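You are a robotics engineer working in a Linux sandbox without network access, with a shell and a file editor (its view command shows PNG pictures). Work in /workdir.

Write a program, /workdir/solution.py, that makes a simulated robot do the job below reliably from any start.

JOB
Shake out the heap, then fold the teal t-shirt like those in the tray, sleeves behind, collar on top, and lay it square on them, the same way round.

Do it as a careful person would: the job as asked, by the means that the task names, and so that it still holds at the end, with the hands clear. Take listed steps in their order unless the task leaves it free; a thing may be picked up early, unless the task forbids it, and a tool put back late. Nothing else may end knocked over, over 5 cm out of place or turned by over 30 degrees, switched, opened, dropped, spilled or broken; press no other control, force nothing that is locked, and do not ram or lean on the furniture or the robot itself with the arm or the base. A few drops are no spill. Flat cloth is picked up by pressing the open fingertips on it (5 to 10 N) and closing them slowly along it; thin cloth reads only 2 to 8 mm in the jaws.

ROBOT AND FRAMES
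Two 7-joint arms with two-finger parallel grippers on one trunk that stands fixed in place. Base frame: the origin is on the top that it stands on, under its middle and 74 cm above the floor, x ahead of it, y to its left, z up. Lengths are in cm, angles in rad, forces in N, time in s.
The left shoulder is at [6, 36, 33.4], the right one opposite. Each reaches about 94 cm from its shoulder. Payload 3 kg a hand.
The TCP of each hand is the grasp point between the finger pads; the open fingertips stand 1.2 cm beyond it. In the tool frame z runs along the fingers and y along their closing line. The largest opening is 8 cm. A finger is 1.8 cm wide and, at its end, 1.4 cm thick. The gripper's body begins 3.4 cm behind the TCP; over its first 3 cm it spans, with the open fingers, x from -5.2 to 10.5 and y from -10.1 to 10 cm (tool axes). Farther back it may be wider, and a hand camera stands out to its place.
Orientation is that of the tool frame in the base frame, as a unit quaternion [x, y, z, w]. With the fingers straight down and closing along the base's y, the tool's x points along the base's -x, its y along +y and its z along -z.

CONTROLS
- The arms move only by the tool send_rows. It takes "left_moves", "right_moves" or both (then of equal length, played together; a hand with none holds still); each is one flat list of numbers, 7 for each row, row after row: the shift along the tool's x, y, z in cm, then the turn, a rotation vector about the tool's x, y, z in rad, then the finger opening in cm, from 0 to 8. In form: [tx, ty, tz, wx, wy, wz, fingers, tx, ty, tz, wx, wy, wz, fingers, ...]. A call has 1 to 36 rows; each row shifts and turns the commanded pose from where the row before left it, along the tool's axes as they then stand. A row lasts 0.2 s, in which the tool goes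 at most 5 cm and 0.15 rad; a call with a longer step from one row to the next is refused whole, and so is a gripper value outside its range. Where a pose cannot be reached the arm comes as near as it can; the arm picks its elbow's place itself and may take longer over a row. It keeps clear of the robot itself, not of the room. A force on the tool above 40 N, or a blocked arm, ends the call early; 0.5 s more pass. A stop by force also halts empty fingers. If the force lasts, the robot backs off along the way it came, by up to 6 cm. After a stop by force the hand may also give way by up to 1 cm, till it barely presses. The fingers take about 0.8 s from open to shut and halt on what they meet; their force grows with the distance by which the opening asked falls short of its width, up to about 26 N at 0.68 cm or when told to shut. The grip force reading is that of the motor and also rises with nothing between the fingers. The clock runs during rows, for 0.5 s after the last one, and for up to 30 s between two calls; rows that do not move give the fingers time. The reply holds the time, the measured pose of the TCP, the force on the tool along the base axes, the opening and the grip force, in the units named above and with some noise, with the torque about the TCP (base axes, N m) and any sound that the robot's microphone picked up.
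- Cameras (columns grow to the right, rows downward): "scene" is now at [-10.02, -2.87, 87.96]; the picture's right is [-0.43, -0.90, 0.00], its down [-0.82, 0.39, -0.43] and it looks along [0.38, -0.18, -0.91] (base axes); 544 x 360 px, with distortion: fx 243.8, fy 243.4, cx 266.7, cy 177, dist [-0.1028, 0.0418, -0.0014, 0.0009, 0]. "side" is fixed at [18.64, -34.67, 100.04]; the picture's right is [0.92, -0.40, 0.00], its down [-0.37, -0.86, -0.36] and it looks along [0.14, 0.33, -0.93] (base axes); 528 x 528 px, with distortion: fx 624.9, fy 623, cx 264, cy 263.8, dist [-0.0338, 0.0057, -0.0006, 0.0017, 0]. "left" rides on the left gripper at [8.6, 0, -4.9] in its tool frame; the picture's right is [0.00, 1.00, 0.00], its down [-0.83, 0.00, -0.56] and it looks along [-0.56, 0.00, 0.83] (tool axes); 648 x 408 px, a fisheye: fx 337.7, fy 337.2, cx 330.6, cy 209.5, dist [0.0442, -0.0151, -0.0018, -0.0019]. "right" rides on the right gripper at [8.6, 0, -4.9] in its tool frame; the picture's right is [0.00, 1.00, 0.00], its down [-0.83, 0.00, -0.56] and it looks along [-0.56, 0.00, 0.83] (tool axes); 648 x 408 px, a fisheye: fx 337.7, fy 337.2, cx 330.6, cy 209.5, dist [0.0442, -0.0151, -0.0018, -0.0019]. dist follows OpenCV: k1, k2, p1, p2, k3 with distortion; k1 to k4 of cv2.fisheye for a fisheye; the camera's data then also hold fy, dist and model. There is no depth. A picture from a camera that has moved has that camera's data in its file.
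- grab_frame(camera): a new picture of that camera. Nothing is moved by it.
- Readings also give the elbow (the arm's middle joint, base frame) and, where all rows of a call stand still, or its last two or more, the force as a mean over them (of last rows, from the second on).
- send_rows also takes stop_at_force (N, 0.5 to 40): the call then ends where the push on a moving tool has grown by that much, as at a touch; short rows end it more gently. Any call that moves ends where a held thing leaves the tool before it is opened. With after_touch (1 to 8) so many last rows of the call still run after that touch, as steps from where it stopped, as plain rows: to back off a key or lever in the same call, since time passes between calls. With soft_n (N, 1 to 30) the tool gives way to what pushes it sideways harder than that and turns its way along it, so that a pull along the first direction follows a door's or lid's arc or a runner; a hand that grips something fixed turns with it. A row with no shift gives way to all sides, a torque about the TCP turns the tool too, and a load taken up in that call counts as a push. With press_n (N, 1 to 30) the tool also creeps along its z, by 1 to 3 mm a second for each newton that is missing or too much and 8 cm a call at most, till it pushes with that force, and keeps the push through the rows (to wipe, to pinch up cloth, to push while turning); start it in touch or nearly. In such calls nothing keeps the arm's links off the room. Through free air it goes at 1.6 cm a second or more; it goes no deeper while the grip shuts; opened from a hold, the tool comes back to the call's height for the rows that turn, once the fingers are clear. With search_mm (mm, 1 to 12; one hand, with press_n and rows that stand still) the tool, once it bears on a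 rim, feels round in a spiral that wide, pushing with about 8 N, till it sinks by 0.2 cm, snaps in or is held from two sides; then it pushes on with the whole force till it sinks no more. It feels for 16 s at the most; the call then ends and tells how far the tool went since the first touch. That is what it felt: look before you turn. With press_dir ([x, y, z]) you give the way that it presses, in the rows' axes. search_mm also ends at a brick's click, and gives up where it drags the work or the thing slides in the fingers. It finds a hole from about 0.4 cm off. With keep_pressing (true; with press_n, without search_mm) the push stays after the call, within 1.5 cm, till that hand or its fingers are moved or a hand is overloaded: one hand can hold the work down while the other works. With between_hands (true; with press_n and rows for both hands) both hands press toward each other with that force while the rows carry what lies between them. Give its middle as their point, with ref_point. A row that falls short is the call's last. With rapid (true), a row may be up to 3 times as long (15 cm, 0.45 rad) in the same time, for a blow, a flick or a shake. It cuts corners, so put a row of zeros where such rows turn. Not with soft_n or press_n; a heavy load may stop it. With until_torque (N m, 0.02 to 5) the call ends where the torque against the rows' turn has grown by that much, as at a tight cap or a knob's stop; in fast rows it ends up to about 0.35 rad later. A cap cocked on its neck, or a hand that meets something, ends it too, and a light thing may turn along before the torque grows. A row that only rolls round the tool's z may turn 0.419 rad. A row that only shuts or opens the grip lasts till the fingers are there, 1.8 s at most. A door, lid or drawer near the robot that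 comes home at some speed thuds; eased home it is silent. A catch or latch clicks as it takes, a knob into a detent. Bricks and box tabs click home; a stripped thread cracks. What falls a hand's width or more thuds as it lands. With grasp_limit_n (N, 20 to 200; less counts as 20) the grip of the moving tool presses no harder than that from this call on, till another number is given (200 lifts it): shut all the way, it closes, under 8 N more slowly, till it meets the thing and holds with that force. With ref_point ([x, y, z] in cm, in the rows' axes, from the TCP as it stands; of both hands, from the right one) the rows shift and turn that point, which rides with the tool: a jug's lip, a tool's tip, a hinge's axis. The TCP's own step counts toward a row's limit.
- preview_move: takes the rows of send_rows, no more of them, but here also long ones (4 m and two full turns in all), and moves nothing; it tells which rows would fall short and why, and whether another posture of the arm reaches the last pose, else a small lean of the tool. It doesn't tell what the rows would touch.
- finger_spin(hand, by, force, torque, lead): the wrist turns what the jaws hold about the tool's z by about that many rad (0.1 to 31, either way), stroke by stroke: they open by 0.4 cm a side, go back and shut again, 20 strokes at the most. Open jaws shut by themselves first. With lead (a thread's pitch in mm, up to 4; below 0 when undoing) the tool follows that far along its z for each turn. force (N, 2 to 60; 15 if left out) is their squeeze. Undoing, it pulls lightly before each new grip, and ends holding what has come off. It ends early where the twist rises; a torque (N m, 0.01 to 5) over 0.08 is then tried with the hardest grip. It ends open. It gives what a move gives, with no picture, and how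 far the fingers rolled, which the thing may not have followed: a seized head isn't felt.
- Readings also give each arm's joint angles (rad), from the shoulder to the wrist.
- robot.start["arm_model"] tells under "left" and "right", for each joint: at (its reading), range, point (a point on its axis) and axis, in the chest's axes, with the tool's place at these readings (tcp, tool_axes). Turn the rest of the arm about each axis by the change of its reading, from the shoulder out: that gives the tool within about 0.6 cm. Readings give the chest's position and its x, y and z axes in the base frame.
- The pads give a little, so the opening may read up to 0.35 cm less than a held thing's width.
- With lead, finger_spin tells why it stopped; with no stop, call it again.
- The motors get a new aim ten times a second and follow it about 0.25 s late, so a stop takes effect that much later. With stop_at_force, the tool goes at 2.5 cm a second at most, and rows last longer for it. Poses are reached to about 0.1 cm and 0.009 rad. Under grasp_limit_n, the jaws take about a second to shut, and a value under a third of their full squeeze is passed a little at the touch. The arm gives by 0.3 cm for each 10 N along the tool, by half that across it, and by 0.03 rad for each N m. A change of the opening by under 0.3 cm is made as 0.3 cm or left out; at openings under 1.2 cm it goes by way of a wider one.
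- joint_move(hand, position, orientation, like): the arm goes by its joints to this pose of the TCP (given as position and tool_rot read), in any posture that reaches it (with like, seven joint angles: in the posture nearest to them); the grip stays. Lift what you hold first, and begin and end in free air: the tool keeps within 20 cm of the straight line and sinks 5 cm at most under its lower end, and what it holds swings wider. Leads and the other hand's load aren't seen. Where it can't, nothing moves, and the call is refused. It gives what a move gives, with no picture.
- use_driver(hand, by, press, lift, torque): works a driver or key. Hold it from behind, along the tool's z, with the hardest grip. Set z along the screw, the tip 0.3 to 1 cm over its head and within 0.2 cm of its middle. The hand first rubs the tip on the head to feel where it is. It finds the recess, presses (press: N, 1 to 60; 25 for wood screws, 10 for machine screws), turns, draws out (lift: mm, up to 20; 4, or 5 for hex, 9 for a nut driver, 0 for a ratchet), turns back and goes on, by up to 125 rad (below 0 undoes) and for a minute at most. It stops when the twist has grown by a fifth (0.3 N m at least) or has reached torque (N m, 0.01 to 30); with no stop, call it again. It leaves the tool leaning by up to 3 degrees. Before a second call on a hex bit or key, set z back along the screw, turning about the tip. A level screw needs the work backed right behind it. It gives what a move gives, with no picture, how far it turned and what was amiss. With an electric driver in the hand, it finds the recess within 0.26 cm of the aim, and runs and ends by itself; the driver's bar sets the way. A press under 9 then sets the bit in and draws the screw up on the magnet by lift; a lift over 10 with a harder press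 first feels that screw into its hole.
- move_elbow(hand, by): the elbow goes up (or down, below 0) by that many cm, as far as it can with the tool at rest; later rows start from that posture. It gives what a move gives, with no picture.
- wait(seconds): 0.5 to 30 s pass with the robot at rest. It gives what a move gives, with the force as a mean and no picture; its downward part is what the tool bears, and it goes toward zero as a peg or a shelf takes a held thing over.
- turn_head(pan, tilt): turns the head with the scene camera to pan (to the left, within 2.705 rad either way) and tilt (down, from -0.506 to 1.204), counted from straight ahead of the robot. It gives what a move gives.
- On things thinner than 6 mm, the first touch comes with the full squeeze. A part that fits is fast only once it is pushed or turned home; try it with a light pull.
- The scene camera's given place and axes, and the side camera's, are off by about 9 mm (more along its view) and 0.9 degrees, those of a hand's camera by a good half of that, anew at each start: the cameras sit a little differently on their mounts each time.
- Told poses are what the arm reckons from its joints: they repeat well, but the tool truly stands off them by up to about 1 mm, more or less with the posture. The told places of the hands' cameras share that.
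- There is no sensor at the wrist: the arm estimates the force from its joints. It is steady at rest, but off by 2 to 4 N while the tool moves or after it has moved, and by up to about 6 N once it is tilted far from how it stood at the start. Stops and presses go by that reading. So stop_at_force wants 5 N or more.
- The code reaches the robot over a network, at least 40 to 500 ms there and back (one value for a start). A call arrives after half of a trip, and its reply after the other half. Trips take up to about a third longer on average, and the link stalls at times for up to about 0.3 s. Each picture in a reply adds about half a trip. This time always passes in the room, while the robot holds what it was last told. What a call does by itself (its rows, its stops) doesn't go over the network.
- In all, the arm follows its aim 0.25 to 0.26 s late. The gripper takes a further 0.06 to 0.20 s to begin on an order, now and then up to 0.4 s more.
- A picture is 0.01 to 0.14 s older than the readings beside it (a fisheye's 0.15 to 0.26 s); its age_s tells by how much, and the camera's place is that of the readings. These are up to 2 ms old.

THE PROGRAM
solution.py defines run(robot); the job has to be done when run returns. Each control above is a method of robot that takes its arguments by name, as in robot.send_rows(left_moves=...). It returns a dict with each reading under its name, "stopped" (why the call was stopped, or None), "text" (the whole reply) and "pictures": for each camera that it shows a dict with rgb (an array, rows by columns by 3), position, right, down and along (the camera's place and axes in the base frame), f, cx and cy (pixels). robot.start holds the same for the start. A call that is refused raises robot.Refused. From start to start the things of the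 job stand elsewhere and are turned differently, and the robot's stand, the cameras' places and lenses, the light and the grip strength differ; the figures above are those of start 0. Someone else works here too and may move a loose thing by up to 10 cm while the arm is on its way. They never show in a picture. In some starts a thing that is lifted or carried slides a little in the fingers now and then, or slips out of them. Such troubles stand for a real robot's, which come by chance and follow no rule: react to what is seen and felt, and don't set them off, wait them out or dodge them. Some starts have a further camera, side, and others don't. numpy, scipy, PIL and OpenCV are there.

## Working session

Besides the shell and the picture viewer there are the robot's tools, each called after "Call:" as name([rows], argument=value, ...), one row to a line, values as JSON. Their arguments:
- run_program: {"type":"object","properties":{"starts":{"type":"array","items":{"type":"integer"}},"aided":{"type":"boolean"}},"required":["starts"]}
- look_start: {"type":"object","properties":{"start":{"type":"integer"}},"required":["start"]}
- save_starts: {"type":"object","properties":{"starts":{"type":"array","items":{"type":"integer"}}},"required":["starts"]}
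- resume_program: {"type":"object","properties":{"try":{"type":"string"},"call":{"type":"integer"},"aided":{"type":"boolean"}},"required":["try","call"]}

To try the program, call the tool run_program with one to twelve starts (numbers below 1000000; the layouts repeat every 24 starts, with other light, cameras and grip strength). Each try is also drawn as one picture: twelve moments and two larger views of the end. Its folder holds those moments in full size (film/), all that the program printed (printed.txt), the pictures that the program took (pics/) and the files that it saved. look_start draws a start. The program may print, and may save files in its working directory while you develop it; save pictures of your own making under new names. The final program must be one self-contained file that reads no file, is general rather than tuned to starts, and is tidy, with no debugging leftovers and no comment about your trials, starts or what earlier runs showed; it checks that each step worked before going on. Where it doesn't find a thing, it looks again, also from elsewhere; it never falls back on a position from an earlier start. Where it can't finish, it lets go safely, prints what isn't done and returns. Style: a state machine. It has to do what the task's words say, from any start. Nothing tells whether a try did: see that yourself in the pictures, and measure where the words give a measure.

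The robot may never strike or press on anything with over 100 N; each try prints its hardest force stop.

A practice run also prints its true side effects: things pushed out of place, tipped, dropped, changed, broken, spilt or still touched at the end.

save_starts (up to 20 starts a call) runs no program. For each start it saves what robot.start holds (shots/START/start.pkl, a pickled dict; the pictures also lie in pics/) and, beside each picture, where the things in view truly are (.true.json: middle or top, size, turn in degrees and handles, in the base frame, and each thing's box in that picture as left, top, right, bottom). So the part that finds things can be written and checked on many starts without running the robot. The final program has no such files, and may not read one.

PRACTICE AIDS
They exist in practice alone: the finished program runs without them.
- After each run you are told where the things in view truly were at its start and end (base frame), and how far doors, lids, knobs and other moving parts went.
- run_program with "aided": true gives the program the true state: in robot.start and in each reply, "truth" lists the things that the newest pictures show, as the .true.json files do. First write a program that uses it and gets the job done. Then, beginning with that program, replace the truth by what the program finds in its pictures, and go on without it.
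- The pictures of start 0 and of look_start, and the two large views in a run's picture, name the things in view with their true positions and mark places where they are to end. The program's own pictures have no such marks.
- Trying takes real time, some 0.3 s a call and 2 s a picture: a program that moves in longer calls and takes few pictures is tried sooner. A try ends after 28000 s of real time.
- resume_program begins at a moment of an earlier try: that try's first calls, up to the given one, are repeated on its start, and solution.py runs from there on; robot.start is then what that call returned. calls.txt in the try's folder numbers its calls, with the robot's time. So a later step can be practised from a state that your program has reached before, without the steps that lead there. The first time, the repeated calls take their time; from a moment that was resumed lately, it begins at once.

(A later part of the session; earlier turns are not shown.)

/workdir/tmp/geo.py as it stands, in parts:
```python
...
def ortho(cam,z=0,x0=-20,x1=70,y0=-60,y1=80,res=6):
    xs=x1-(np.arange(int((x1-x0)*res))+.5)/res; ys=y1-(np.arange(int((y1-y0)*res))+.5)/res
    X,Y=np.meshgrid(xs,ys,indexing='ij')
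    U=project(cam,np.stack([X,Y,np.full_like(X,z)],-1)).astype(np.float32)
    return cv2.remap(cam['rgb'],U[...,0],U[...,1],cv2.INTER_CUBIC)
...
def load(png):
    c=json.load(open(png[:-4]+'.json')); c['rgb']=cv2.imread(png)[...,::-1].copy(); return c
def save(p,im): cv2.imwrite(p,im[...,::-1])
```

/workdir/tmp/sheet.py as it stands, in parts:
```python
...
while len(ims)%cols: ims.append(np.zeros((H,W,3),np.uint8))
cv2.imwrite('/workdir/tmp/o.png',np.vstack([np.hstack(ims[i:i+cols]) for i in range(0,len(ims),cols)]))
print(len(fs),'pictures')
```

```bash
cd /workdir; cat > dev/motion.py <<'E'
import time
import numpy as np
import cv2
from scipy.spatial.transform import Rotation

SIDES = ("left", "right")
SIGN = {"left": 1.0, "right": -1.0}
SHOULDER = {s: np.array([6.0, 36.0 * SIGN[s], 33.4]) for s in SIDES}
UPPER_ARM, FOREARM, WRIST_OFFSET, HAND_LENGTH = 32.66, 39.28, 8.8, 20.7
LEANS = np.mgrid[-1.2:1.21:0.05, -1.2:1.21:0.05].reshape(2, -1).T
LEANS = LEANS[np.hypot(*LEANS.T) < 1.25]


def unit(v):
    v = np.asarray(v, float)
    return v / np.maximum(np.linalg.norm(v, axis=-1, keepdims=True), 1e-9)


def heading(angle):
    return np.array([np.cos(angle), np.sin(angle)])


def angle_of(v):
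    return float(np.arctan2(v[1], v[0]))


def wrap(angle, about=0.0, period=2 * np.pi):
    return about + (angle - about + period / 2) % period - period / 2


def finger_axis(lean):
    """Direction of the fingers for a lean (the angle they point forward and to the left)."""
    size = np.linalg.norm(lean, axis=-1, keepdims=True)
    return np.concatenate([unit(lean) * np.sin(size), -np.cos(size)], -1)


def tool_matrix(pose):
    """A pose is x, y, z, yaw, lean x, lean y; at yaw 0 the camera is behind the fingers and looks ahead."""
    upright = Rotation.from_euler("z", pose[3]) * Rotation.from_quat([0, 1, 0, 0])
    return (Rotation.from_rotvec([pose[5], -pose[4], 0]) * upright).as_matrix()


def middle_yaw(side, point):
    """The yaw at which the last joint is in the middle of its range."""
    return angle_of(np.asarray(point[:2]) - SHOULDER[side][:2]) - 0.79 * SIGN[side]


def strain(side, point, leans, other=None):
    """How far (cm) each lean leaves the arm from an easy posture: in reach, the elbow away
    from the wall behind, and the wrist on its own side of the other hand."""
    z = finger_axis(leans)
    d = point - HAND_LENGTH * z - SHOULDER[side]
    d = d - WRIST_OFFSET * unit(d - z * np.sum(d * z, -1, keepdims=True))
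    span = np.linalg.norm(d, axis=-1)
    bend = np.arccos(np.clip((UPPER_ARM ** 2 + span ** 2 - FOREARM ** 2) / (2 * UPPER_ARM * span), -1, 1))
    rise = np.arctan2(d[:, 2], np.hypot(d[:, 0], d[:, 1]))
    elbow_x = SHOULDER[side][0] + UPPER_ARM * np.cos(rise + bend) * unit(d[:, :2])[:, 0]
    total = np.maximum(26.0 - span, 0) + np.maximum(span - 69.0, 0) + np.maximum(-9.0 - elbow_x, 0)
    if other is not None:
        apart = point[:2] - np.asarray(other[:2])
        total = total + np.maximum(8.0 - np.linalg.norm(apart) / 2 + 26.0 * (z[:, :2] @ unit(apart)), 0)
    return total


def easy_pose(side, point, yaw, other=None, level=False, lean=(0.0, 0.0)):
    """The pose at this point whose lean is nearest to the one wished and easy for the arm.
    With level, it leans only about the closing line, so both fingertips stay equally high."""
    point = np.asarray(point, float)
    leans = np.outer(np.arange(-0.8, 0.81, 0.05), heading(yaw)) if level else LEANS
    cost = np.sum((leans - lean) ** 2, 1) + 0.5 * strain(side, point, leans, other)
    return np.array([*point, yaw, *leans[np.argmin(cost)]])


def pose_strain(side, pose, other=None):
    return float(strain(side, pose[:3], pose[None, 4:6], other)[0])


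class Arms:
    """Sends pose paths to the robot and keeps its newest readings."""

    def __init__(self, robot):
        self.robot = robot
        self.read = robot.start
        self.opening = {s: float(np.clip(robot.start[s + "_finger_gap"], 0, 8)) for s in SIDES}

    def gap(self, side):
        return self.read[side + "_finger_gap"]

    def pose(self, side):
        point = np.array(self.read[side + "_position"], float)
        turn = Rotation.from_quat(self.read[side + "_tool_rot"])
        z = turn.as_matrix()[:, 2]
        lean = unit(z[:2]) * np.arccos(np.clip(-z[2], -1, 1))
        x = (Rotation.from_rotvec([lean[1], -lean[0], 0]).inv() * turn).as_matrix()[:, 0]
        return np.array([*point, wrap(angle_of(-x), middle_yaw(side, point)), *lean])

    def send(self, rows, **options):
        """Plays rows; tells whether all of them ran."""
        for first in range(0, len(next(iter(rows.values()))), 36):
            part = {s: np.asarray(r, float)[first:first + 36] for s, r in rows.items()}
            self.read = self.robot.send_rows(**{s + "_moves": r.ravel().tolist() for s, r in part.items()}, **options)
            self.opening.update({s: r[-1, 6] for s, r in part.items()})
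            if self.read["stopped"] or "out of reach" in self.read["text"]:
                log("SHORT", self.read["stopped"], [l for l in self.read["text"].split("\n") if "out of reach" in l])
                return False
        return True

    def move(self, paths, step=4.8, turn=0.14, rest=0, opening=None, **options):
        """Moves the hands in step through their lists of poses, then rests for some rows."""
        chains = {s: np.vstack([self.pose(s), p]) for s, p in paths.items()}
        legs = np.stack([np.diff(c, axis=0) for c in chains.values()])
        swing = np.abs(legs[..., 3]) + np.linalg.norm(legs[..., 4:], axis=-1)
        counts = np.maximum(np.linalg.norm(legs[..., :3], axis=-1) / step, swing / turn).max(0)
        counts = np.maximum(np.ceil(counts), 1).astype(int)
        rows = {}
        for side, chain in chains.items():
            poses = [chain[0]]
            for a, b, n in zip(chain, chain[1:], counts):
                poses += list(np.linspace(a, b, n + 1)[1:])
            poses += [chain[-1]] * rest
            frames = [tool_matrix(p) for p in poses]
            grip = self.opening[side] if opening is None else opening
            rows[side] = [[*(A.T @ (b[:3] - a[:3])), *Rotation.from_matrix(A.T @ B).as_rotvec(), grip]
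                          for a, b, A, B in zip(poses, poses[1:], frames, frames[1:])]
        return self.send(rows, **options)

    def fingers(self, sides, openings, **options):
        """One row for each opening; a slight roll keeps the rows at their usual length."""
        rows = [[0, 0, 0, 0, 0, 0.002 * (-1) ** i, g] for i, g in enumerate(openings)]
        return self.send({s: rows for s in sides}, **options)
E
cat > dev/dbg.py <<'E'

_T0 = time.time()
def log(*a):
    with open("log.txt", "a") as f:
        print(*[np.round(x, 2).tolist() if isinstance(x, np.ndarray) else (round(float(x), 2) if isinstance(x, (float, np.floating)) else x) for x in a], file=f)
def say(g, tag):
    r = g.read
    log(f"[{tag}] t={r['clock']} real={time.time()-_T0:.0f}", *[f"{s[0].upper()} {np.round(g.pose(s),2).tolist()} gap={r[s+'_finger_gap']} F={r[s+'_contact_force']} el={r[s+'_elbow']}" for s in SIDES])
def snap(g, cam, tag=""):
    r = g.robot.grab_frame(camera=cam)
    t = [t for t in r.get("truth") or [] if t["name"] == "teal t-shirt"]
    if t:
        t = t[0]
        log("  TRUTH", tag, {k: t[k] for k in ("centre", "top_z", "own_corners", "neck", "lies_open")})
        return t
E
cat > dev/e5.py <<'E'

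def camera_pose(point, yaw, tip):
    """hand pose that puts the camera at point, looking ahead (along yaw) by tip from straight down"""
    pose = np.array([0, 0, 0, yaw, *(heading(yaw) * (tip - 0.6))])
    pose[:3] = np.asarray(point, float) - tool_matrix(pose) @ [8.6, 0, -4.9]
    return pose
PARK = {"left": np.array([44, 42, 32, -0.6, 0, 0.]), "right": np.array([44, -48, 28, 0.6, 0, 0.])}
OVER = camera_pose([29, 5, 53], 0, 0.2)

def overview(g, tag):
    g.move({"left": [OVER], "right": [PARK["right"]]}, opening=8, rest=1)
    snap(g, "scene"); return snap(g, "left", tag)

def grip_yaw(side, p, closing, toward=None):
    return wrap(angle_of(closing) + np.pi / 2, middle_yaw(side, p) if toward is None else toward, np.pi)

def pinch(g, spots, opening=4.0, force=7, z=2.2):
    oth = lambda s: [p for k, (p, y) in spots.items() if k != s][0] if len(spots) > 1 else None
    low = {s: easy_pose(s, [*p, z], y, oth(s), level=True) for s, (p, y) in spots.items()}
    g.move({s: [p + [0, 0, 9, 0, 0, 0], p] for s, p in low.items()}, opening=opening)
    g.fingers(spots, [opening] * 3 + list(np.linspace(opening, 0, 7)[1:]) + [0, 0], press_n=force)
    say(g, "pinched")

def pair(x, y, z, h, lean=0):
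    return {s: easy_pose(s, [x, y + SIGN[s] * h, z], -SIGN[s] * np.pi / 2, [x, y - SIGN[s] * h], lean=(lean, 0)) for s in SIDES}
def go(g, pts, y, h, **kw):
    w = [pair(p[0], y, p[1], h, *p[2:]) for p in pts]
    return g.move({s: [a[s] for a in w] for s in SIDES}, **kw)
def up(g, sides, dz, **kw):
    g.move({s: [g.pose(s) + [0, 0, dz, 0, 0, 0]] for s in sides}, **kw)
def shake(g, sides, dz=9, n=2):
    g.move({s: [g.pose(s) + [0, 0, -d, 0, 0, 0] for d in (dz, dz, 0, 0)] * n for s in sides}, step=14, rapid=True, rest=1)
def release(g, sides, opening=4):
    g.fingers(sides, [opening] * 4)
    up(g, sides, 9)

def run(robot):
    g = Arms(robot)
    variant = int(robot.start["pictures"]["scene"]["f"] * 10) % 2
    log("variant", variant, "over", OVER, pose_strain("left", OVER))
    robot.turn_head(pan=0, tilt=1.0)
    g.move({"left": [camera_pose([40, 38, 42], 0, 0.1)], "right": [PARK["right"]]}, rest=1)
    r = robot.grab_frame(camera="left"); log(r["truth"])
    t = overview(g, "heap")
    c, m = np.array(t["own_corners"]), np.array(t["centre"])
    d = unit((m - c[2])[:2]); p = c[2][:2] + 1 * d
    pinch(g, {"left": (p, grip_yaw("left", p, [d[1], -d[0]], -1.0))})
    up(g, ["left"], 10)
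    g.move({"left": [easy_pose("left", [43, -20, 56], -1.57)]})
    shake(g, ["left"])
    t = snap(g, "scene", "hang")
    g.move({"left": [easy_pose("left", q, -1.57) for q in ([43, -28, 45], [43, -5, 27], [43, 18, 8])]}, rest=1)
    g.move({"right": [camera_pose([40, -22, 32], 1.2, 0.2)]}, rest=1)
    say(g, "tail")
    t = snap(g, "right", "tail"); snap(g, "scene"); c = np.array(t["own_corners"])
    k = 3 if variant else 0
    d = unit((g.pose("left")[:3] - c[k])[:2]); p = c[k][:2] + 0.5 * d
    pinch(g, {"right": (p, grip_yaw("right", p, [d[1], -d[0]], 1.57))})
    h = np.linalg.norm(g.pose("left")[:3] - g.pose("right")[:3]) / 2
    log("half", h)
    up(g, ["right"], 8)
    go(g, [(44, 46)], -5, h - 1)
    shake(g, SIDES)
    say(g, "spread"); t = snap(g, "scene", "spread")
    go(g, [(27, 37), (24, 30), (38, 17), (50, 6), (56, 3)], -5, h - 1)
    release(g, SIDES)
    t = overview(g, "lay1"); c = np.array(t["own_corners"])
    l, r = (c[0][:2], c[1][:2]) if c[0][1] > c[1][1] else (c[1][:2], c[0][:2])
    e = unit(l - r); n = np.array([e[1], -e[0]])
    pinch(g, {"left": (l, grip_yaw("left", l, n, angle_of(-e))), "right": (r, grip_yaw("right", r, n, angle_of(e)))})
    up(g, SIDES, 8)
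    go(g, [(50, 52)], -5, 14.3)
    shake(g, SIDES)
    say(g, "hem"); t = snap(g, "scene", "hem")
    go(g, [(60, 44), (60, 38), (46, 24), (32, 10), (23, 3)], -5, 14.3)
    say(g, "laid")
    release(g, SIDES)
    t = overview(g, "lay2"); c = np.array(t["own_corners"]); nk = np.array(t["neck"][:2])
    a = unit(nk - (c[0][:2] + c[1][:2]) / 2); e = np.array([-a[1], a[0]])
    l, r = nk - 2 * a + 13 * e, nk - 2 * a - 13 * e
    pinch(g, {"left": (l, grip_yaw("left", l, a, angle_of(-e))), "right": (r, grip_yaw("right", r, a, angle_of(e)))})
    up(g, SIDES, 8)
    go(g, [(44, 52)], -5, 13)
    shake(g, SIDES)
    say(g, "shoulders"); t = snap(g, "scene", "shoulders")
    go(g, [(24, 43), (19, 37), (32, 24), (46, 10), (58, 3)], -5, 13)
    say(g, "laid")
    release(g, SIDES)
    t = overview(g, "lay3")
    say(g, "end")
    print("variant", variant, t["lies_open"])
E
cat dev/motion.py dev/dbg.py dev/e5.py > solution.py; python3 - <<'E'
exec(open('/workdir/solution.py').read())
print(OVER,pose_strain('left',OVER))
for s,p in (('left',camera_pose([40, 38, 42], 0, 0.1)),('right',camera_pose([40, -22, 32], 1.2, 0.2))): print(p,pose_strain(s,p))
for x,z,h in [(44,46,21),(27,37,21),(24,30,21),(56,3,21),(60,44,14),(23,3,14),(24,43,13),(19,37,13),(58,3,13)]:
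    w=pair(x,-5,z,h); print(x,z,h,[(np.round(w[s][4:],2),round(pose_strain(s,w[s],w['left' if s=='right' else 'right']),1)) for s in SIDES])
E
```

```text
[35.01297467  5.         45.13780339  0.         -0.4        -0.        ] 0.0
[45.19802489 38.         33.57678581  0.         -0.5        -0.        ] 0.0
[ 42.178848   -16.39567258  24.13780339   1.2         -0.1449431
  -0.37281563] 0.0
44 46 21 [(array([0., 0.]), 0.0), (array([0., 0.]), 0.0)]
27 37 21 [(array([0., 0.]), 0.0), (array([ 0. , -0.3]), 0.0)]
24 30 21 [(array([-0.05,  0.05]), 0.0), (array([-0.2, -0.3]), 0.0)]
56 3 21 [(array([0., 0.]), 0.0), (array([0., 0.]), 0.0)]
60 44 14 [(array([0., 0.]), 0.0), (array([0., 0.]), 0.0)]
23 3 14 [(array([-0.05,  0.05]), 0.0), (array([-0.4, -0.2]), 0.0)]
24 43 13 [(array([0., 0.]), 0.0), (array([ 0.  , -0.05]), 0.0)]
19 37 13 [(array([0., 0.]), 0.0), (array([ 0.  , -0.05]), 0.0)]
58 3 13 [(array([0., 0.]), 0.0), (array([0., 0.]), 0.0)]
```

Call:
run_program(starts=[0,1,2,3,4,5,6,7,8,9,10,11], aided=true)

```text
start 0: the program ran to its end; ended at 116 s after 52 calls; force stops 0; side effects: none; picture: runs/009_start0/film.png
truly, at the start (base frame, cm): teal t-shirt middle [24.9, -18.8, 3.2], its own corners (two of the hem, then the upper outer ends) [[32.8, -19.4, 0.1], [25.5, -19.2, 0.1], [21.3, -8.3, 0.1], [29.2, -27.2, 0.1]], the middle of its top edge [16.9, -15.4, 0.5], 21% lying open
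truly, at the end (base frame, cm): teal t-shirt middle [46.4, -14.8, 2.1], its own corners (two of the hem, then the upper outer ends) [[42.7, -19.7, 0.2], [31.9, -21.2, 0.2], [30.1, -14.2, 0.7], [50.8, -19.8, 0.1]], the middle of its top edge [54.5, -13.7, 0.1], 28% lying open
variant 0 0.28

start 1: the program ran to its end; ended at 100 s after 52 calls; force stops 0; side effects: none; picture: runs/009_start1/film.png
truly, at the start (base frame, cm): teal t-shirt middle [21.2, -19.4, 3.2], its own corners (two of the hem, then the upper outer ends) [[29.1, -18.9, 0.1], [21.9, -19.8, 0.1], [16.2, -9.6, 0.1], [26.8, -27.1, 0.1]], the middle of its top edge [12.8, -17.2, 0.5], 21% lying open
truly, at the end (base frame, cm): teal t-shirt middle [39.1, 5.5, 2.3], its own corners (two of the hem, then the upper outer ends) [[41.6, 5.4, 0.2], [37.0, 8.0, 1.0], [47.6, 13.9, 1.3], [39.3, 3.7, 1.4]], the middle of its top edge [49.3, 9.0, 0.2], 23% lying open
variant 1 0.23

start 2: the program ran to its end; ended at 94 s after 52 calls; force stops 1, the hardest at 40 N; side effects: none; picture: runs/009_start2/film.png
truly, at the start (base frame, cm): teal t-shirt middle [33.4, -32.6, 3.2], its own corners (two of the hem, then the upper outer ends) [[40.8, -35.4, 0.1], [33.8, -33.2, 0.1], [32.8, -21.6, 0.1], [35.3, -41.9, 0.1]], the middle of its top edge [26.6, -27.2, 0.5], 21% lying open
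truly, at the end (base frame, cm): teal t-shirt middle [27.1, -9.0, 1.3], its own corners (two of the hem, then the upper outer ends) [[25.8, -35.1, 0.2], [33.5, -15.6, 1.3], [24.7, 15.8, 0.7], [29.3, -19.2, 0.1]], the middle of its top edge [30.2, 3.0, 0.2], 34% lying open
variant 0 0.34

start 3: the program ran to its end; ended at 114 s after 52 calls; force stops 0; side effects: none; picture: runs/009_start3/film.png
truly, at the start (base frame, cm): teal t-shirt middle [23.1, -18.0, 3.2], its own corners (two of the hem, then the upper outer ends) [[31.0, -18.6, 0.1], [23.7, -18.4, 0.1], [19.6, -7.5, 0.1], [27.4, -26.4, 0.1]], the middle of its top edge [15.1, -14.6, 0.5], 20% lying open
truly, at the end (base frame, cm): teal t-shirt middle [42.0, -4.4, 0.6], its own corners (two of the hem, then the upper outer ends) [[19.2, -20.0, 0.3], [24.8, 10.0, 0.2], [50.4, 12.3, 0.1], [49.3, -18.9, 0.1]], the middle of its top edge [61.6, -4.5, 0.2], 89% lying open
variant 1 0.89

start 4: the program ran to its end; ended at 107 s after 52 calls; force stops 0; side effects: none; picture: runs/009_start4/film.png
truly, at the start (base frame, cm): teal t-shirt middle [35.5, -21.8, 3.2], its own corners (two of the hem, then the upper outer ends) [[43.4, -21.2, 0.1], [36.2, -22.2, 0.1], [30.3, -12.1, 0.1], [41.2, -29.4, 0.1]], the middle of its top edge [27.1, -19.8, 0.5], 20% lying open
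truly, at the end (base frame, cm): teal t-shirt middle [34.5, 6.1, 1.2], its own corners (two of the hem, then the upper outer ends) [[20.8, -16.7, 1.4], [38.4, 6.8, 1.7], [45.0, 14.1, 3.7], [50.9, -6.1, 0.2]], the middle of its top edge [43.6, 14.8, 0.2], 52% lying open
variant 0 0.52

start 5: the program ran to its end; ended at 114 s after 52 calls; force stops 0; side effects: none; picture: runs/009_start5/film.png
truly, at the start (base frame, cm): teal t-shirt middle [27.4, -26.2, 3.2], its own corners (two of the hem, then the upper outer ends) [[35.3, -26.9, 0.1], [28.0, -26.6, 0.1], [23.9, -15.7, 0.1], [31.7, -34.6, 0.1]], the middle of its top edge [19.4, -22.7, 0.5], 20% lying open
truly, at the end (base frame, cm): teal t-shirt middle [46.6, -5.1, 0.9], its own corners (two of the hem, then the upper outer ends) [[26.3, -20.6, 1.2], [27.2, 10.5, 0.3], [51.9, 15.1, 0.9], [54.3, -22.3, 0.1]], the middle of its top edge [50.5, -5.2, 0.2], 71% lying open
variant 1 0.71

start 6: the program ran to its end; ended at 91 s after 52 calls; force stops 0; side effects: none; picture: runs/009_start6/film.png
truly, at the start (base frame, cm): teal t-shirt middle [33.2, -32.2, 3.2], its own corners (two of the hem, then the upper outer ends) [[40.8, -29.9, 0.1], [34.0, -32.4, 0.1], [26.1, -23.8, 0.1], [40.4, -38.4, 0.1]], the middle of its top edge [24.5, -31.9, 0.5], 20% lying open
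truly, at the end (base frame, cm): teal t-shirt middle [26.5, -4.1, 1.4], its own corners (two of the hem, then the upper outer ends) [[44.5, -5.4, 0.2], [22.8, 9.6, 0.8], [30.9, 12.9, 0.9], [24.8, -28.8, 0.4]], the middle of its top edge [32.6, -9.4, 0.6], 40% lying open
variant 1 0.4

start 7: the program ran to its end; ended at 105 s after 52 calls; force stops 0; side effects: pressed on window with the arm or base; picture: runs/009_start7/film.png
truly, at the start (base frame, cm): teal t-shirt middle [30.0, -22.2, 3.2], its own corners (two of the hem, then the upper outer ends) [[37.7, -24.0, 0.1], [30.5, -22.7, 0.1], [28.0, -11.4, 0.1], [33.1, -31.1, 0.1]], the middle of its top edge [22.5, -17.6, 0.5], 21% lying open
truly, at the end (base frame, cm): teal t-shirt middle [27.6, -3.2, 1.2], its own corners (two of the hem, then the upper outer ends) [[50.2, -2.4, 1.1], [25.5, 7.7, 3.0], [21.9, 14.6, 0.6], [28.2, -27.4, 0.2]], the middle of its top edge [28.4, -7.5, 2.0], 52% lying open
variant 1 0.52

start 8: the program ran to its end; ended at 118 s after 52 calls; force stops 1, the hardest at 40 N; side effects: none; picture: runs/009_start8/film.png
truly, at the start (base frame, cm): teal t-shirt middle [26.6, -29.3, 3.2], its own corners (two of the hem, then the upper outer ends) [[34.5, -28.5, 0.1], [27.3, -29.7, 0.1], [21.2, -19.7, 0.1], [32.5, -36.8, 0.1]], the middle of its top edge [18.1, -27.5, 0.5], 20% lying open
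truly, at the end (base frame, cm): teal t-shirt middle [34.0, 3.4, 0.8], its own corners (two of the hem, then the upper outer ends) [[20.4, -20.0, 1.3], [49.3, -14.5, 0.5], [53.2, 11.2, 0.8], [32.6, 6.6, 0.1]], the middle of its top edge [35.3, 18.5, 0.2], 67% lying open
variant 0 0.67

start 9: the program ran to its end; ended at 100 s after 52 calls; force stops 0; side effects: none; picture: runs/009_start9/film.png
truly, at the start (base frame, cm): teal t-shirt middle [29.6, -26.5, 3.2], its own corners (two of the hem, then the upper outer ends) [[37.4, -27.3, 0.1], [30.2, -26.9, 0.1], [26.3, -15.9, 0.1], [33.7, -35.0, 0.1]], the middle of its top edge [21.6, -22.8, 0.5], 20% lying open
truly, at the end (base frame, cm): teal t-shirt middle [41.2, -7.6, 0.5], its own corners (two of the hem, then the upper outer ends) [[22.0, -18.8, 0.2], [21.9, 9.3, 1.1], [50.6, 11.4, 0.7], [45.6, -25.8, 0.1]], the middle of its top edge [60.8, -9.8, 0.2], 90% lying open
variant 1 0.9

start 10: the program ran to its end; ended at 104 s after 52 calls; force stops 1, the hardest at 40 N; side effects: none; picture: runs/009_start10/film.png
truly, at the start (base frame, cm): teal t-shirt middle [29.0, -28.7, 3.2], its own corners (two of the hem, then the upper outer ends) [[36.7, -30.7, 0.1], [29.6, -29.2, 0.1], [27.3, -17.8, 0.1], [32.0, -37.7, 0.1]], the middle of its top edge [21.7, -24.0, 0.5], 20% lying open
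truly, at the end (base frame, cm): teal t-shirt middle [35.7, 4.2, 1.2], its own corners (two of the hem, then the upper outer ends) [[15.2, -3.3, 1.4], [32.6, 9.7, 2.0], [40.9, 18.2, 0.8], [41.1, -10.2, 0.1]], the middle of its top edge [53.6, 6.3, 0.2], 54% lying open
variant 0 0.54

start 11: the program ran to its end; ended at 103 s after 52 calls; force stops 0; side effects: none; picture: runs/009_start11/film.png
truly, at the start (base frame, cm): teal t-shirt middle [28.3, -22.7, 3.2], its own corners (two of the hem, then the upper outer ends) [[36.0, -24.6, 0.1], [28.9, -23.2, 0.1], [26.5, -11.8, 0.1], [31.3, -31.7, 0.1]], the middle of its top edge [21.0, -18.0, 0.5], 21% lying open
truly, at the end (base frame, cm): teal t-shirt middle [20.1, -19.1, 2.4], its own corners (two of the hem, then the upper outer ends) [[20.9, -25.7, 0.1], [17.8, -12.6, 0.2], [25.6, -9.3, 0.7], [18.5, -32.3, 0.1]], the middle of its top edge [25.9, -19.5, 2.5], 23% lying open
variant 0 0.23
```

```bash
cd /workdir; ls runs/009_start0; grep -c SHORT runs/009*/log.txt; cut -c1-330 runs/009_start0/log.txt
```

```text
calls.txt
film
film.png
log.txt
pics
printed.txt
solution.py
runs/009_start0/log.txt:1
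runs/009_start1/log.txt:0
runs/009_start10/log.txt:1
runs/009_start11/log.txt:3
runs/009_start2/log.txt:7
runs/009_start3/log.txt:0
runs/009_start4/log.txt:1
runs/009_start5/log.txt:0
runs/009_start6/log.txt:6
runs/009_start7/log.txt:3
runs/009_start8/log.txt:1
runs/009_start9/log.txt:0
variant 0 over [35.01, 5.0, 45.14, 0.0, -0.4, -0.0] 0.0
[{'name': 'teal t-shirt', 'centre': [24.9, -18.8, 3.2], 'corners': [[34.2, -25.2, 0.4], [21.8, -6.4, 0.8], [15.7, -13.0, 0.2], [30.5, -29.6, 0.3]], 'top_z': 11.1, 'own_corners': [[32.8, -19.4, 0.1], [25.5, -19.2, 0.1], [21.3, -8.3, 0.1], [29.2, -27.2, 0.1]], 'lies_open': 0.21, 'neck': [16.9, -15.4, 0.5]}, {'name': 'folded teal t
  TRUTH  {'centre': [24.9, -18.8, 3.2], 'top_z': 11.1, 'own_corners': [[32.8, -19.4, 0.1], [25.5, -19.2, 0.1], [21.3, -8.3, 0.1], [29.2, -27.2, 0.1]], 'neck': [16.9, -15.4, 0.5], 'lies_open': 0.21}
  TRUTH heap {'centre': [24.9, -18.8, 3.2], 'top_z': 11.1, 'own_corners': [[32.8, -19.4, 0.1], [25.5, -19.2, 0.1], [21.3, -8.3, 0.1], [29.2, -27.2, 0.1]], 'neck': [16.9, -15.4, 0.5], 'lies_open': 0.21}
[pinched] t=15.5 real=64 L [21.76, -9.39, 1.51, -1.23, 0.0, -0.0] gap=0.63 F=[-0.7, -0.1, 8.2] el=[17.69, 16.89, 57.2] R [44.03, -48.0, 27.97, 0.6, -0.0, -0.0] gap=7.99 F=[1.1, -0.1, -0.4] el=[1.5, -36.22, 65.69]
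  TRUTH hang {'centre': [42.4, -22.2, 30.5], 'top_z': 56.3, 'own_corners': [[46.3, -15.7, 8.9], [38.8, -28.6, 25.4], [43.1, -19.0, 55.1], [43.5, -26.5, 10.6]], 'neck': [51.8, -22.1, 34.2], 'lies_open': 0.1}
[tail] t=31.0 real=254 L [42.8, 17.98, 8.05, -1.57, 0.0, 0.0] gap=0.56 F=[-0.1, -1.2, -0.9] el=[18.6, 31.28, 63.21] R [42.22, -16.38, 24.23, 1.2, -0.14, -0.37] gap=7.99 F=[2.9, -0.8, -1.6] el=[9.39, -32.1, 65.6]
  TRUTH tail {'centre': [42.9, -5.3, 1.7], 'top_z': 8.4, 'own_corners': [[44.1, -11.0, 0.2], [32.1, -4.3, 0.8], [42.9, 19.1, 7.2], [44.0, -26.3, 0.6]], 'neck': [51.1, -2.5, 0.2], 'lies_open': 0.39}
  TRUTH  {'centre': [42.9, -5.3, 1.7], 'top_z': 8.4, 'own_corners': [[44.1, -11.0, 0.2], [32.1, -4.3, 0.8], [42.9, 19.1, 7.2], [44.0, -26.3, 0.6]], 'neck': [51.1, -2.5, 0.2], 'lies_open': 0.39}
[pinched] t=37.6 real=335 L [42.79, 17.95, 8.05, -1.57, -0.0, 0.0] gap=0.56 F=[0.0, -1.0, -0.7] el=[18.6, 31.28, 63.21] R [44.11, -10.46, 2.12, 1.61, 0.0, 0.0] gap=0.66 F=[2.6, 2.2, 7.5] el=[25.61, -28.01, 58.3]
half 14.53
[spread] t=45.2 real=412 L [43.99, 8.54, 46.02, -1.57, 0.0, 0.0] gap=0.56 F=[-0.6, -0.6, -0.4] el=[3.51, 34.49, 65.9] R [44.1, -18.38, 46.0, 1.57, -0.0, -0.01] gap=0.56 F=[2.9, -0.9, -1.7] el=[-1.0, -34.39, 65.3]
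  TRUTH spread {'centre': [44.1, -12.8, 38.2], 'top_z': 46.3, 'own_corners': [[48.6, -22.2, 27.6], [43.2, -12.4, 20.9], [44.0, 9.7, 45.1], [48.3, -24.6, 33.7]], 'neck': [47.0, -12.9, 37.7], 'lies_open': 0.2}
  TRUTH  {'centre': [50.3, -13.1, 1.6], 'top_z': 5.8, 'own_corners': [[43.5, -22.1, 0.2], [33.2, -13.3, 1.1], [56.5, 10.2, 1.0], [47.3, -26.9, 0.1]], 'neck': [52.2, -11.4, 0.2], 'lies_open': 0.38}
  TRUTH lay1 {'centre': [50.3, -13.1, 1.6], 'top_z': 5.8, 'own_corners': [[43.5, -22.1, 0.2], [33.2, -13.3, 1.1], [56.5, 10.2, 1.0], [47.3, -26.9, 0.1]], 'neck': [52.2, -11.4, 0.2], 'lies_open': 0.38}
SHORT None ['left hand out of reach, approached as far as the arm can: row 13 (row 13: the arm would meet the other arm; short by 1.9 cm and 0.035 rad)']
[pinched] t=67.6 real=520 L [33.38, -11.15, 13.91, -0.62, -0.02, -0.03] gap=0.0 F=[0.5, 0.0, 0.5] el=[19.3, 24.3, 60.91] R [43.56, -23.91, 11.59, 2.3, -0.03, 0.03] gap=0.0 F=[2.7, -1.7, 0.6] el=[19.1, -55.19, 56.41]
[hem] t=74.5 real=528 L [49.92, 9.26, 52.18, -1.58, 0.01, -0.0] gap=0.0 F=[-0.6, -0.5, 0.0] el=[8.71, 32.81, 65.8] R [50.12, -19.32, 51.9, 1.57, -0.01, -0.0] gap=0.0 F=[3.5, 0.0, -0.7] el=[12.91, -47.58, 63.21]
  TRUTH hem {'centre': [50.3, -13.1, 1.6], 'top_z': 5.8, 'own_corners': [[43.5, -22.1, 0.2], [33.2, -13.3, 1.1], [56.5, 10.2, 1.0], [47.3, -26.9, 0.1]], 'neck': [52.2, -11.4, 0.2], 'lies_open': 0.38}
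[laid] t=80.0 real=535 L [22.96, 9.17, 3.03, -1.57, -0.0, 0.1] gap=0.0 F=[-0.1, -0.2, 1.1] el=[17.1, 25.3, 62.2] R [23.21, -19.29, 2.94, 1.57, -0.39, -0.25] gap=0.0 F=[2.4, -2.2, -1.6] el=[24.31, -37.91, 60.4]
  TRUTH  {'centre': [50.3, -13.1, 1.6], 'top_z': 5.8, 'own_corners': [[43.5, -22.1, 0.2], [33.2, -13.3, 1.1], [56.5, 10.2, 1.0], [47.3, -26.9, 0.1]], 'neck': [52.2, -11.4, 0.2], 'lies_open': 0.38}
  TRUTH lay2 {'centre': [50.3, -13.1, 1.6], 'top_z': 5.8, 'own_corners': [[43.5, -22.1, 0.2], [33.2, -13.3, 1.1], [56.5, 10.2, 1.0], [47.3, -26.9, 0.1]], 'neck': [52.2, -11.4, 0.2], 'lies_open': 0.38}
[pinched] t=95.3 real=580 L [45.07, -0.59, 1.37, -1.14, 0.01, -0.01] gap=0.0 F=[1.8, 1.0, 6.4] el=[26.59, 23.0, 55.2] R [55.74, -23.97, 1.78, 2.0, -0.0, 0.0] gap=0.4 F=[0.8, 0.2, 7.0] el=[29.69, -55.2, 45.09]
[shoulders] t=102.1 real=641 L [44.15, 7.83, 52.1, -1.57, -0.0, 0.0] gap=0.0 F=[0.2, -0.6, -0.5] el=[4.5, 33.68, 65.9] R [43.9, -17.88, 51.91, 1.57, 0.0, 0.0] gap=0.4 F=[2.4, -1.5, -1.2] el=[14.1, -52.9, 60.2]
  TRUTH shoulders {'centre': [44.5, -15.1, 37.8], 'top_z': 52.3, 'own_corners': [[42.4, -19.1, 35.4], [37.6, -14.9, 23.2], [50.7, -12.8, 17.3], [47.0, -19.4, 42.9]], 'neck': [47.8, -20.1, 40.5], 'lies_open': 0.11}
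[laid] t=107.6 real=691 L [57.89, 8.1, 2.9, -1.57, -0.0, 0.01] gap=0.0 F=[-1.0, 0.8, -0.4] el=[31.09, 29.49, 53.32] R [57.97, -18.12, 2.99, 1.57, 0.0, -0.0] gap=0.4 F=[1.2, -1.5, 0.1] el=[32.41, -46.6, 49.39]
  TRUTH  {'centre': [46.4, -14.8, 2.1], 'top_z': 8.6, 'own_corners': [[42.7, -19.7, 0.2], [31.9, -21.2, 0.2], [30.1, -14.2, 0.7], [50.8, -19.8, 0.1]], 'neck': [54.5, -13.7, 0.1], 'lies_open': 0.28}
  TRUTH lay3 {'centre': [46.4, -14.8, 2.1], 'top_z': 8.6, 'own_corners': [[42.7, -19.7, 0.2], [31.9, -21.2, 0.2], [30.1, -14.2, 0.7], [50.8, -19.8, 0.1]], 'neck': [54.5, -13.7, 0.1], 'lies_open': 0.28}
[end] t=114.8 real=721 L [34.99, 5.05, 45.15, -0.0, -0.4, 0.0] gap=7.99 F=[-0.2, 0.2, 0.4] el=[3.9, 32.09, 65.81] R [43.96, -48.01, 27.94, 0.6, -0.0, 0.01] gap=7.99 F=[2.0, -0.1, -1.1] el=[-2.19, -54.51, 59.11]
```

```bash
cd /workdir; for i in 2 4 6 7 8 10 11; do echo == $i; grep -A1 SHORT runs/009_start$i/log.txt | grep -v TRUTH | grep -v '^--' | sed 's/out of reach, approached as far as the arm can//g; s/F=\[[^]]*\]//g' | cut -c1-260 | head -4; done
cat > tmp/stage.py <<'E'
import sys,glob
from geo import *
def gam(im):
    g=np.log(0.5)/np.log(np.clip(np.median(im[im>0])/255,0.1,0.9)); return (255*(im/255.)**min(g,1)).astype(np.uint8)
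def tile(f,tag='',res=5.4,box=(12,68,-40,35)):
    c=load(f); o=gam(ortho(c,0.3,*box,res)); cv2.putText(o,tag,(4,16),0,.55,(255,255,0),2); return o
def sheet(ims,cols=4,out='/workdir/tmp/o.png'):
    ims=list(ims)
    while len(ims)%cols: ims.append(np.zeros_like(ims[0]))
    save(out,np.vstack([np.hstack(ims[i:i+cols]) for i in range(0,len(ims),cols)]))
def pics(run,start,cam): return [f for f in sorted(glob.glob(f'/workdir/runs/{run:03d}_start{start}/pics/*_{cam}.png')) if '/000_' not in f]
E
cd tmp; python3 -c "
from stage import *
ims=[]
for s in range(12):
  ims+= [tile(pics(9,s,'right')[0],f'{s} tail'),tile(pics(9,s,'left')[2],f'{s} lay1')]
sheet(ims,4)
"
```

```text
== 2
SHORT stopped in row 7 (left hand): the arm was blocked (upper arm on something outside); the commanded pose is now the measured one []
SHORT None ['right hand : row 14 (row 14: joint 4 at its end (1 is at the shoulder); short by 1.6 cm and 0.07 rad)']
[pinched] t=52.6 real=403 L [32.7, -13.42, 13.84, -1.58, -0.06, 0.0] gap=0.0  el=[19.89, 22.9, 59.89] R [31.43, -36.11, 13.23, 1.2, 0.16, 0.63] gap=0.0  el=[10.9, -10.19, 52.91]
SHORT None ['left hand : row 1 (row 1: the arm would meet the other arm; short by 1.0 cm and 0.0 rad)', 'right hand : row 1 (row 1: the arm would meet the other arm; short by 1.1 cm and 0.0 rad)']
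== 4
SHORT stopped in row 8 (right hand): the arm was blocked (upper arm on something outside); the commanded pose is now the measured one []
== 6
SHORT stopped in row 7 (left hand): the arm was blocked (upper arm on something outside); the commanded pose is now the measured one []
SHORT None ["left hand : row 17 (row 17: the arm would meet the robot's body; short by 1.4 cm and 0.122 rad)"]
[pinched] t=82.4 real=735 L [41.83, -3.81, 22.34, -4.32, -0.14, 0.0] gap=0.0  el=[-1.02, 8.6, 49.7] R [27.63, -19.47, 15.95, 0.13, -0.0, 0.0] gap=0.0  el=[10.91, -58.8, 56.2]
SHORT None ["left hand : row 1 (row 1: the arm would meet the robot's body; short by 1.2 cm and 0.14 rad)"]
== 7
SHORT stopped in row 7 (right hand): the arm was blocked (upper arm on something outside); the commanded pose is now the measured one []
SHORT stopped in row 13 (left hand): the arm was blocked (arm near the other arm); the commanded pose is now the measured one ['left hand : row 13 (row 13: the arm would meet the other arm; short by 1.1 cm and 0.07 rad)', 'right hand : row 13 (row 13: the arm 
[pinched] t=86.4 real=651 L [37.15, -6.04, 24.37, 1.34, -0.18, 0.0] gap=0.0  el=[10.0, 24.81, 63.81] R [30.67, -19.76, 16.48, -0.16, 0.0, -0.01] gap=0.0  el=[-8.21, -27.1, 61.4]
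SHORT stopped in row 7 (left hand): the arm was blocked (forearm on something outside); the commanded pose is now the measured one []
== 8
SHORT stopped in row 8 (left hand): the force on the tool passed its limit at 40 N (the readings are from after the stop); the commanded pose is now the measured one []
[pinched] t=95.1 real=662 L [22.29, 16.48, 1.42, -0.02, -0.2, 0.0] gap=1.37  el=[19.41, 27.39, 61.9] R [48.27, 16.22, 1.51, 3.12, -0.0, -0.0] gap=0.68  el=[29.69, -18.2, 47.1]
== 10
SHORT stopped in row 9 (left hand): the force on the tool passed its limit at 40 N (the readings are from after the stop); the commanded pose is now the measured one []
[pinched] t=84.9 real=776 L [50.26, 18.52, 1.26, -1.53, 0.0, -0.0] gap=0.0  el=[28.61, 34.11, 56.9] R [51.56, -7.26, 1.42, 1.62, 0.0, 0.0] gap=0.0  el=[30.0, -29.49, 54.5]
== 11
SHORT None ['left hand : row 13 (row 13: the arm would meet the other arm; short by 2.1 cm and 0.052 rad)']
[pinched] t=60.1 real=486 L [33.29, -12.1, 11.99, -0.76, -0.02, 0.0] gap=0.0  el=[19.61, 22.39, 59.81] R [45.62, -25.74, 10.22, 2.34, -0.0, -0.0] gap=0.0  el=[17.8, -37.52, 63.79]
SHORT None ['left hand : row 1 (row 1: the arm would meet the other arm; short by 2.1 cm and 0.0 rad)']
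[hem] t=67.2 real=494 L [50.06, 9.26, 51.97, -1.57, -0.0, 0.0] gap=0.0  el=[9.0, 33.0, 65.8] R [50.11, -19.36, 52.0, 1.57, -0.0, 0.0] gap=0.0  el=[10.41, -44.69, 64.58]
```

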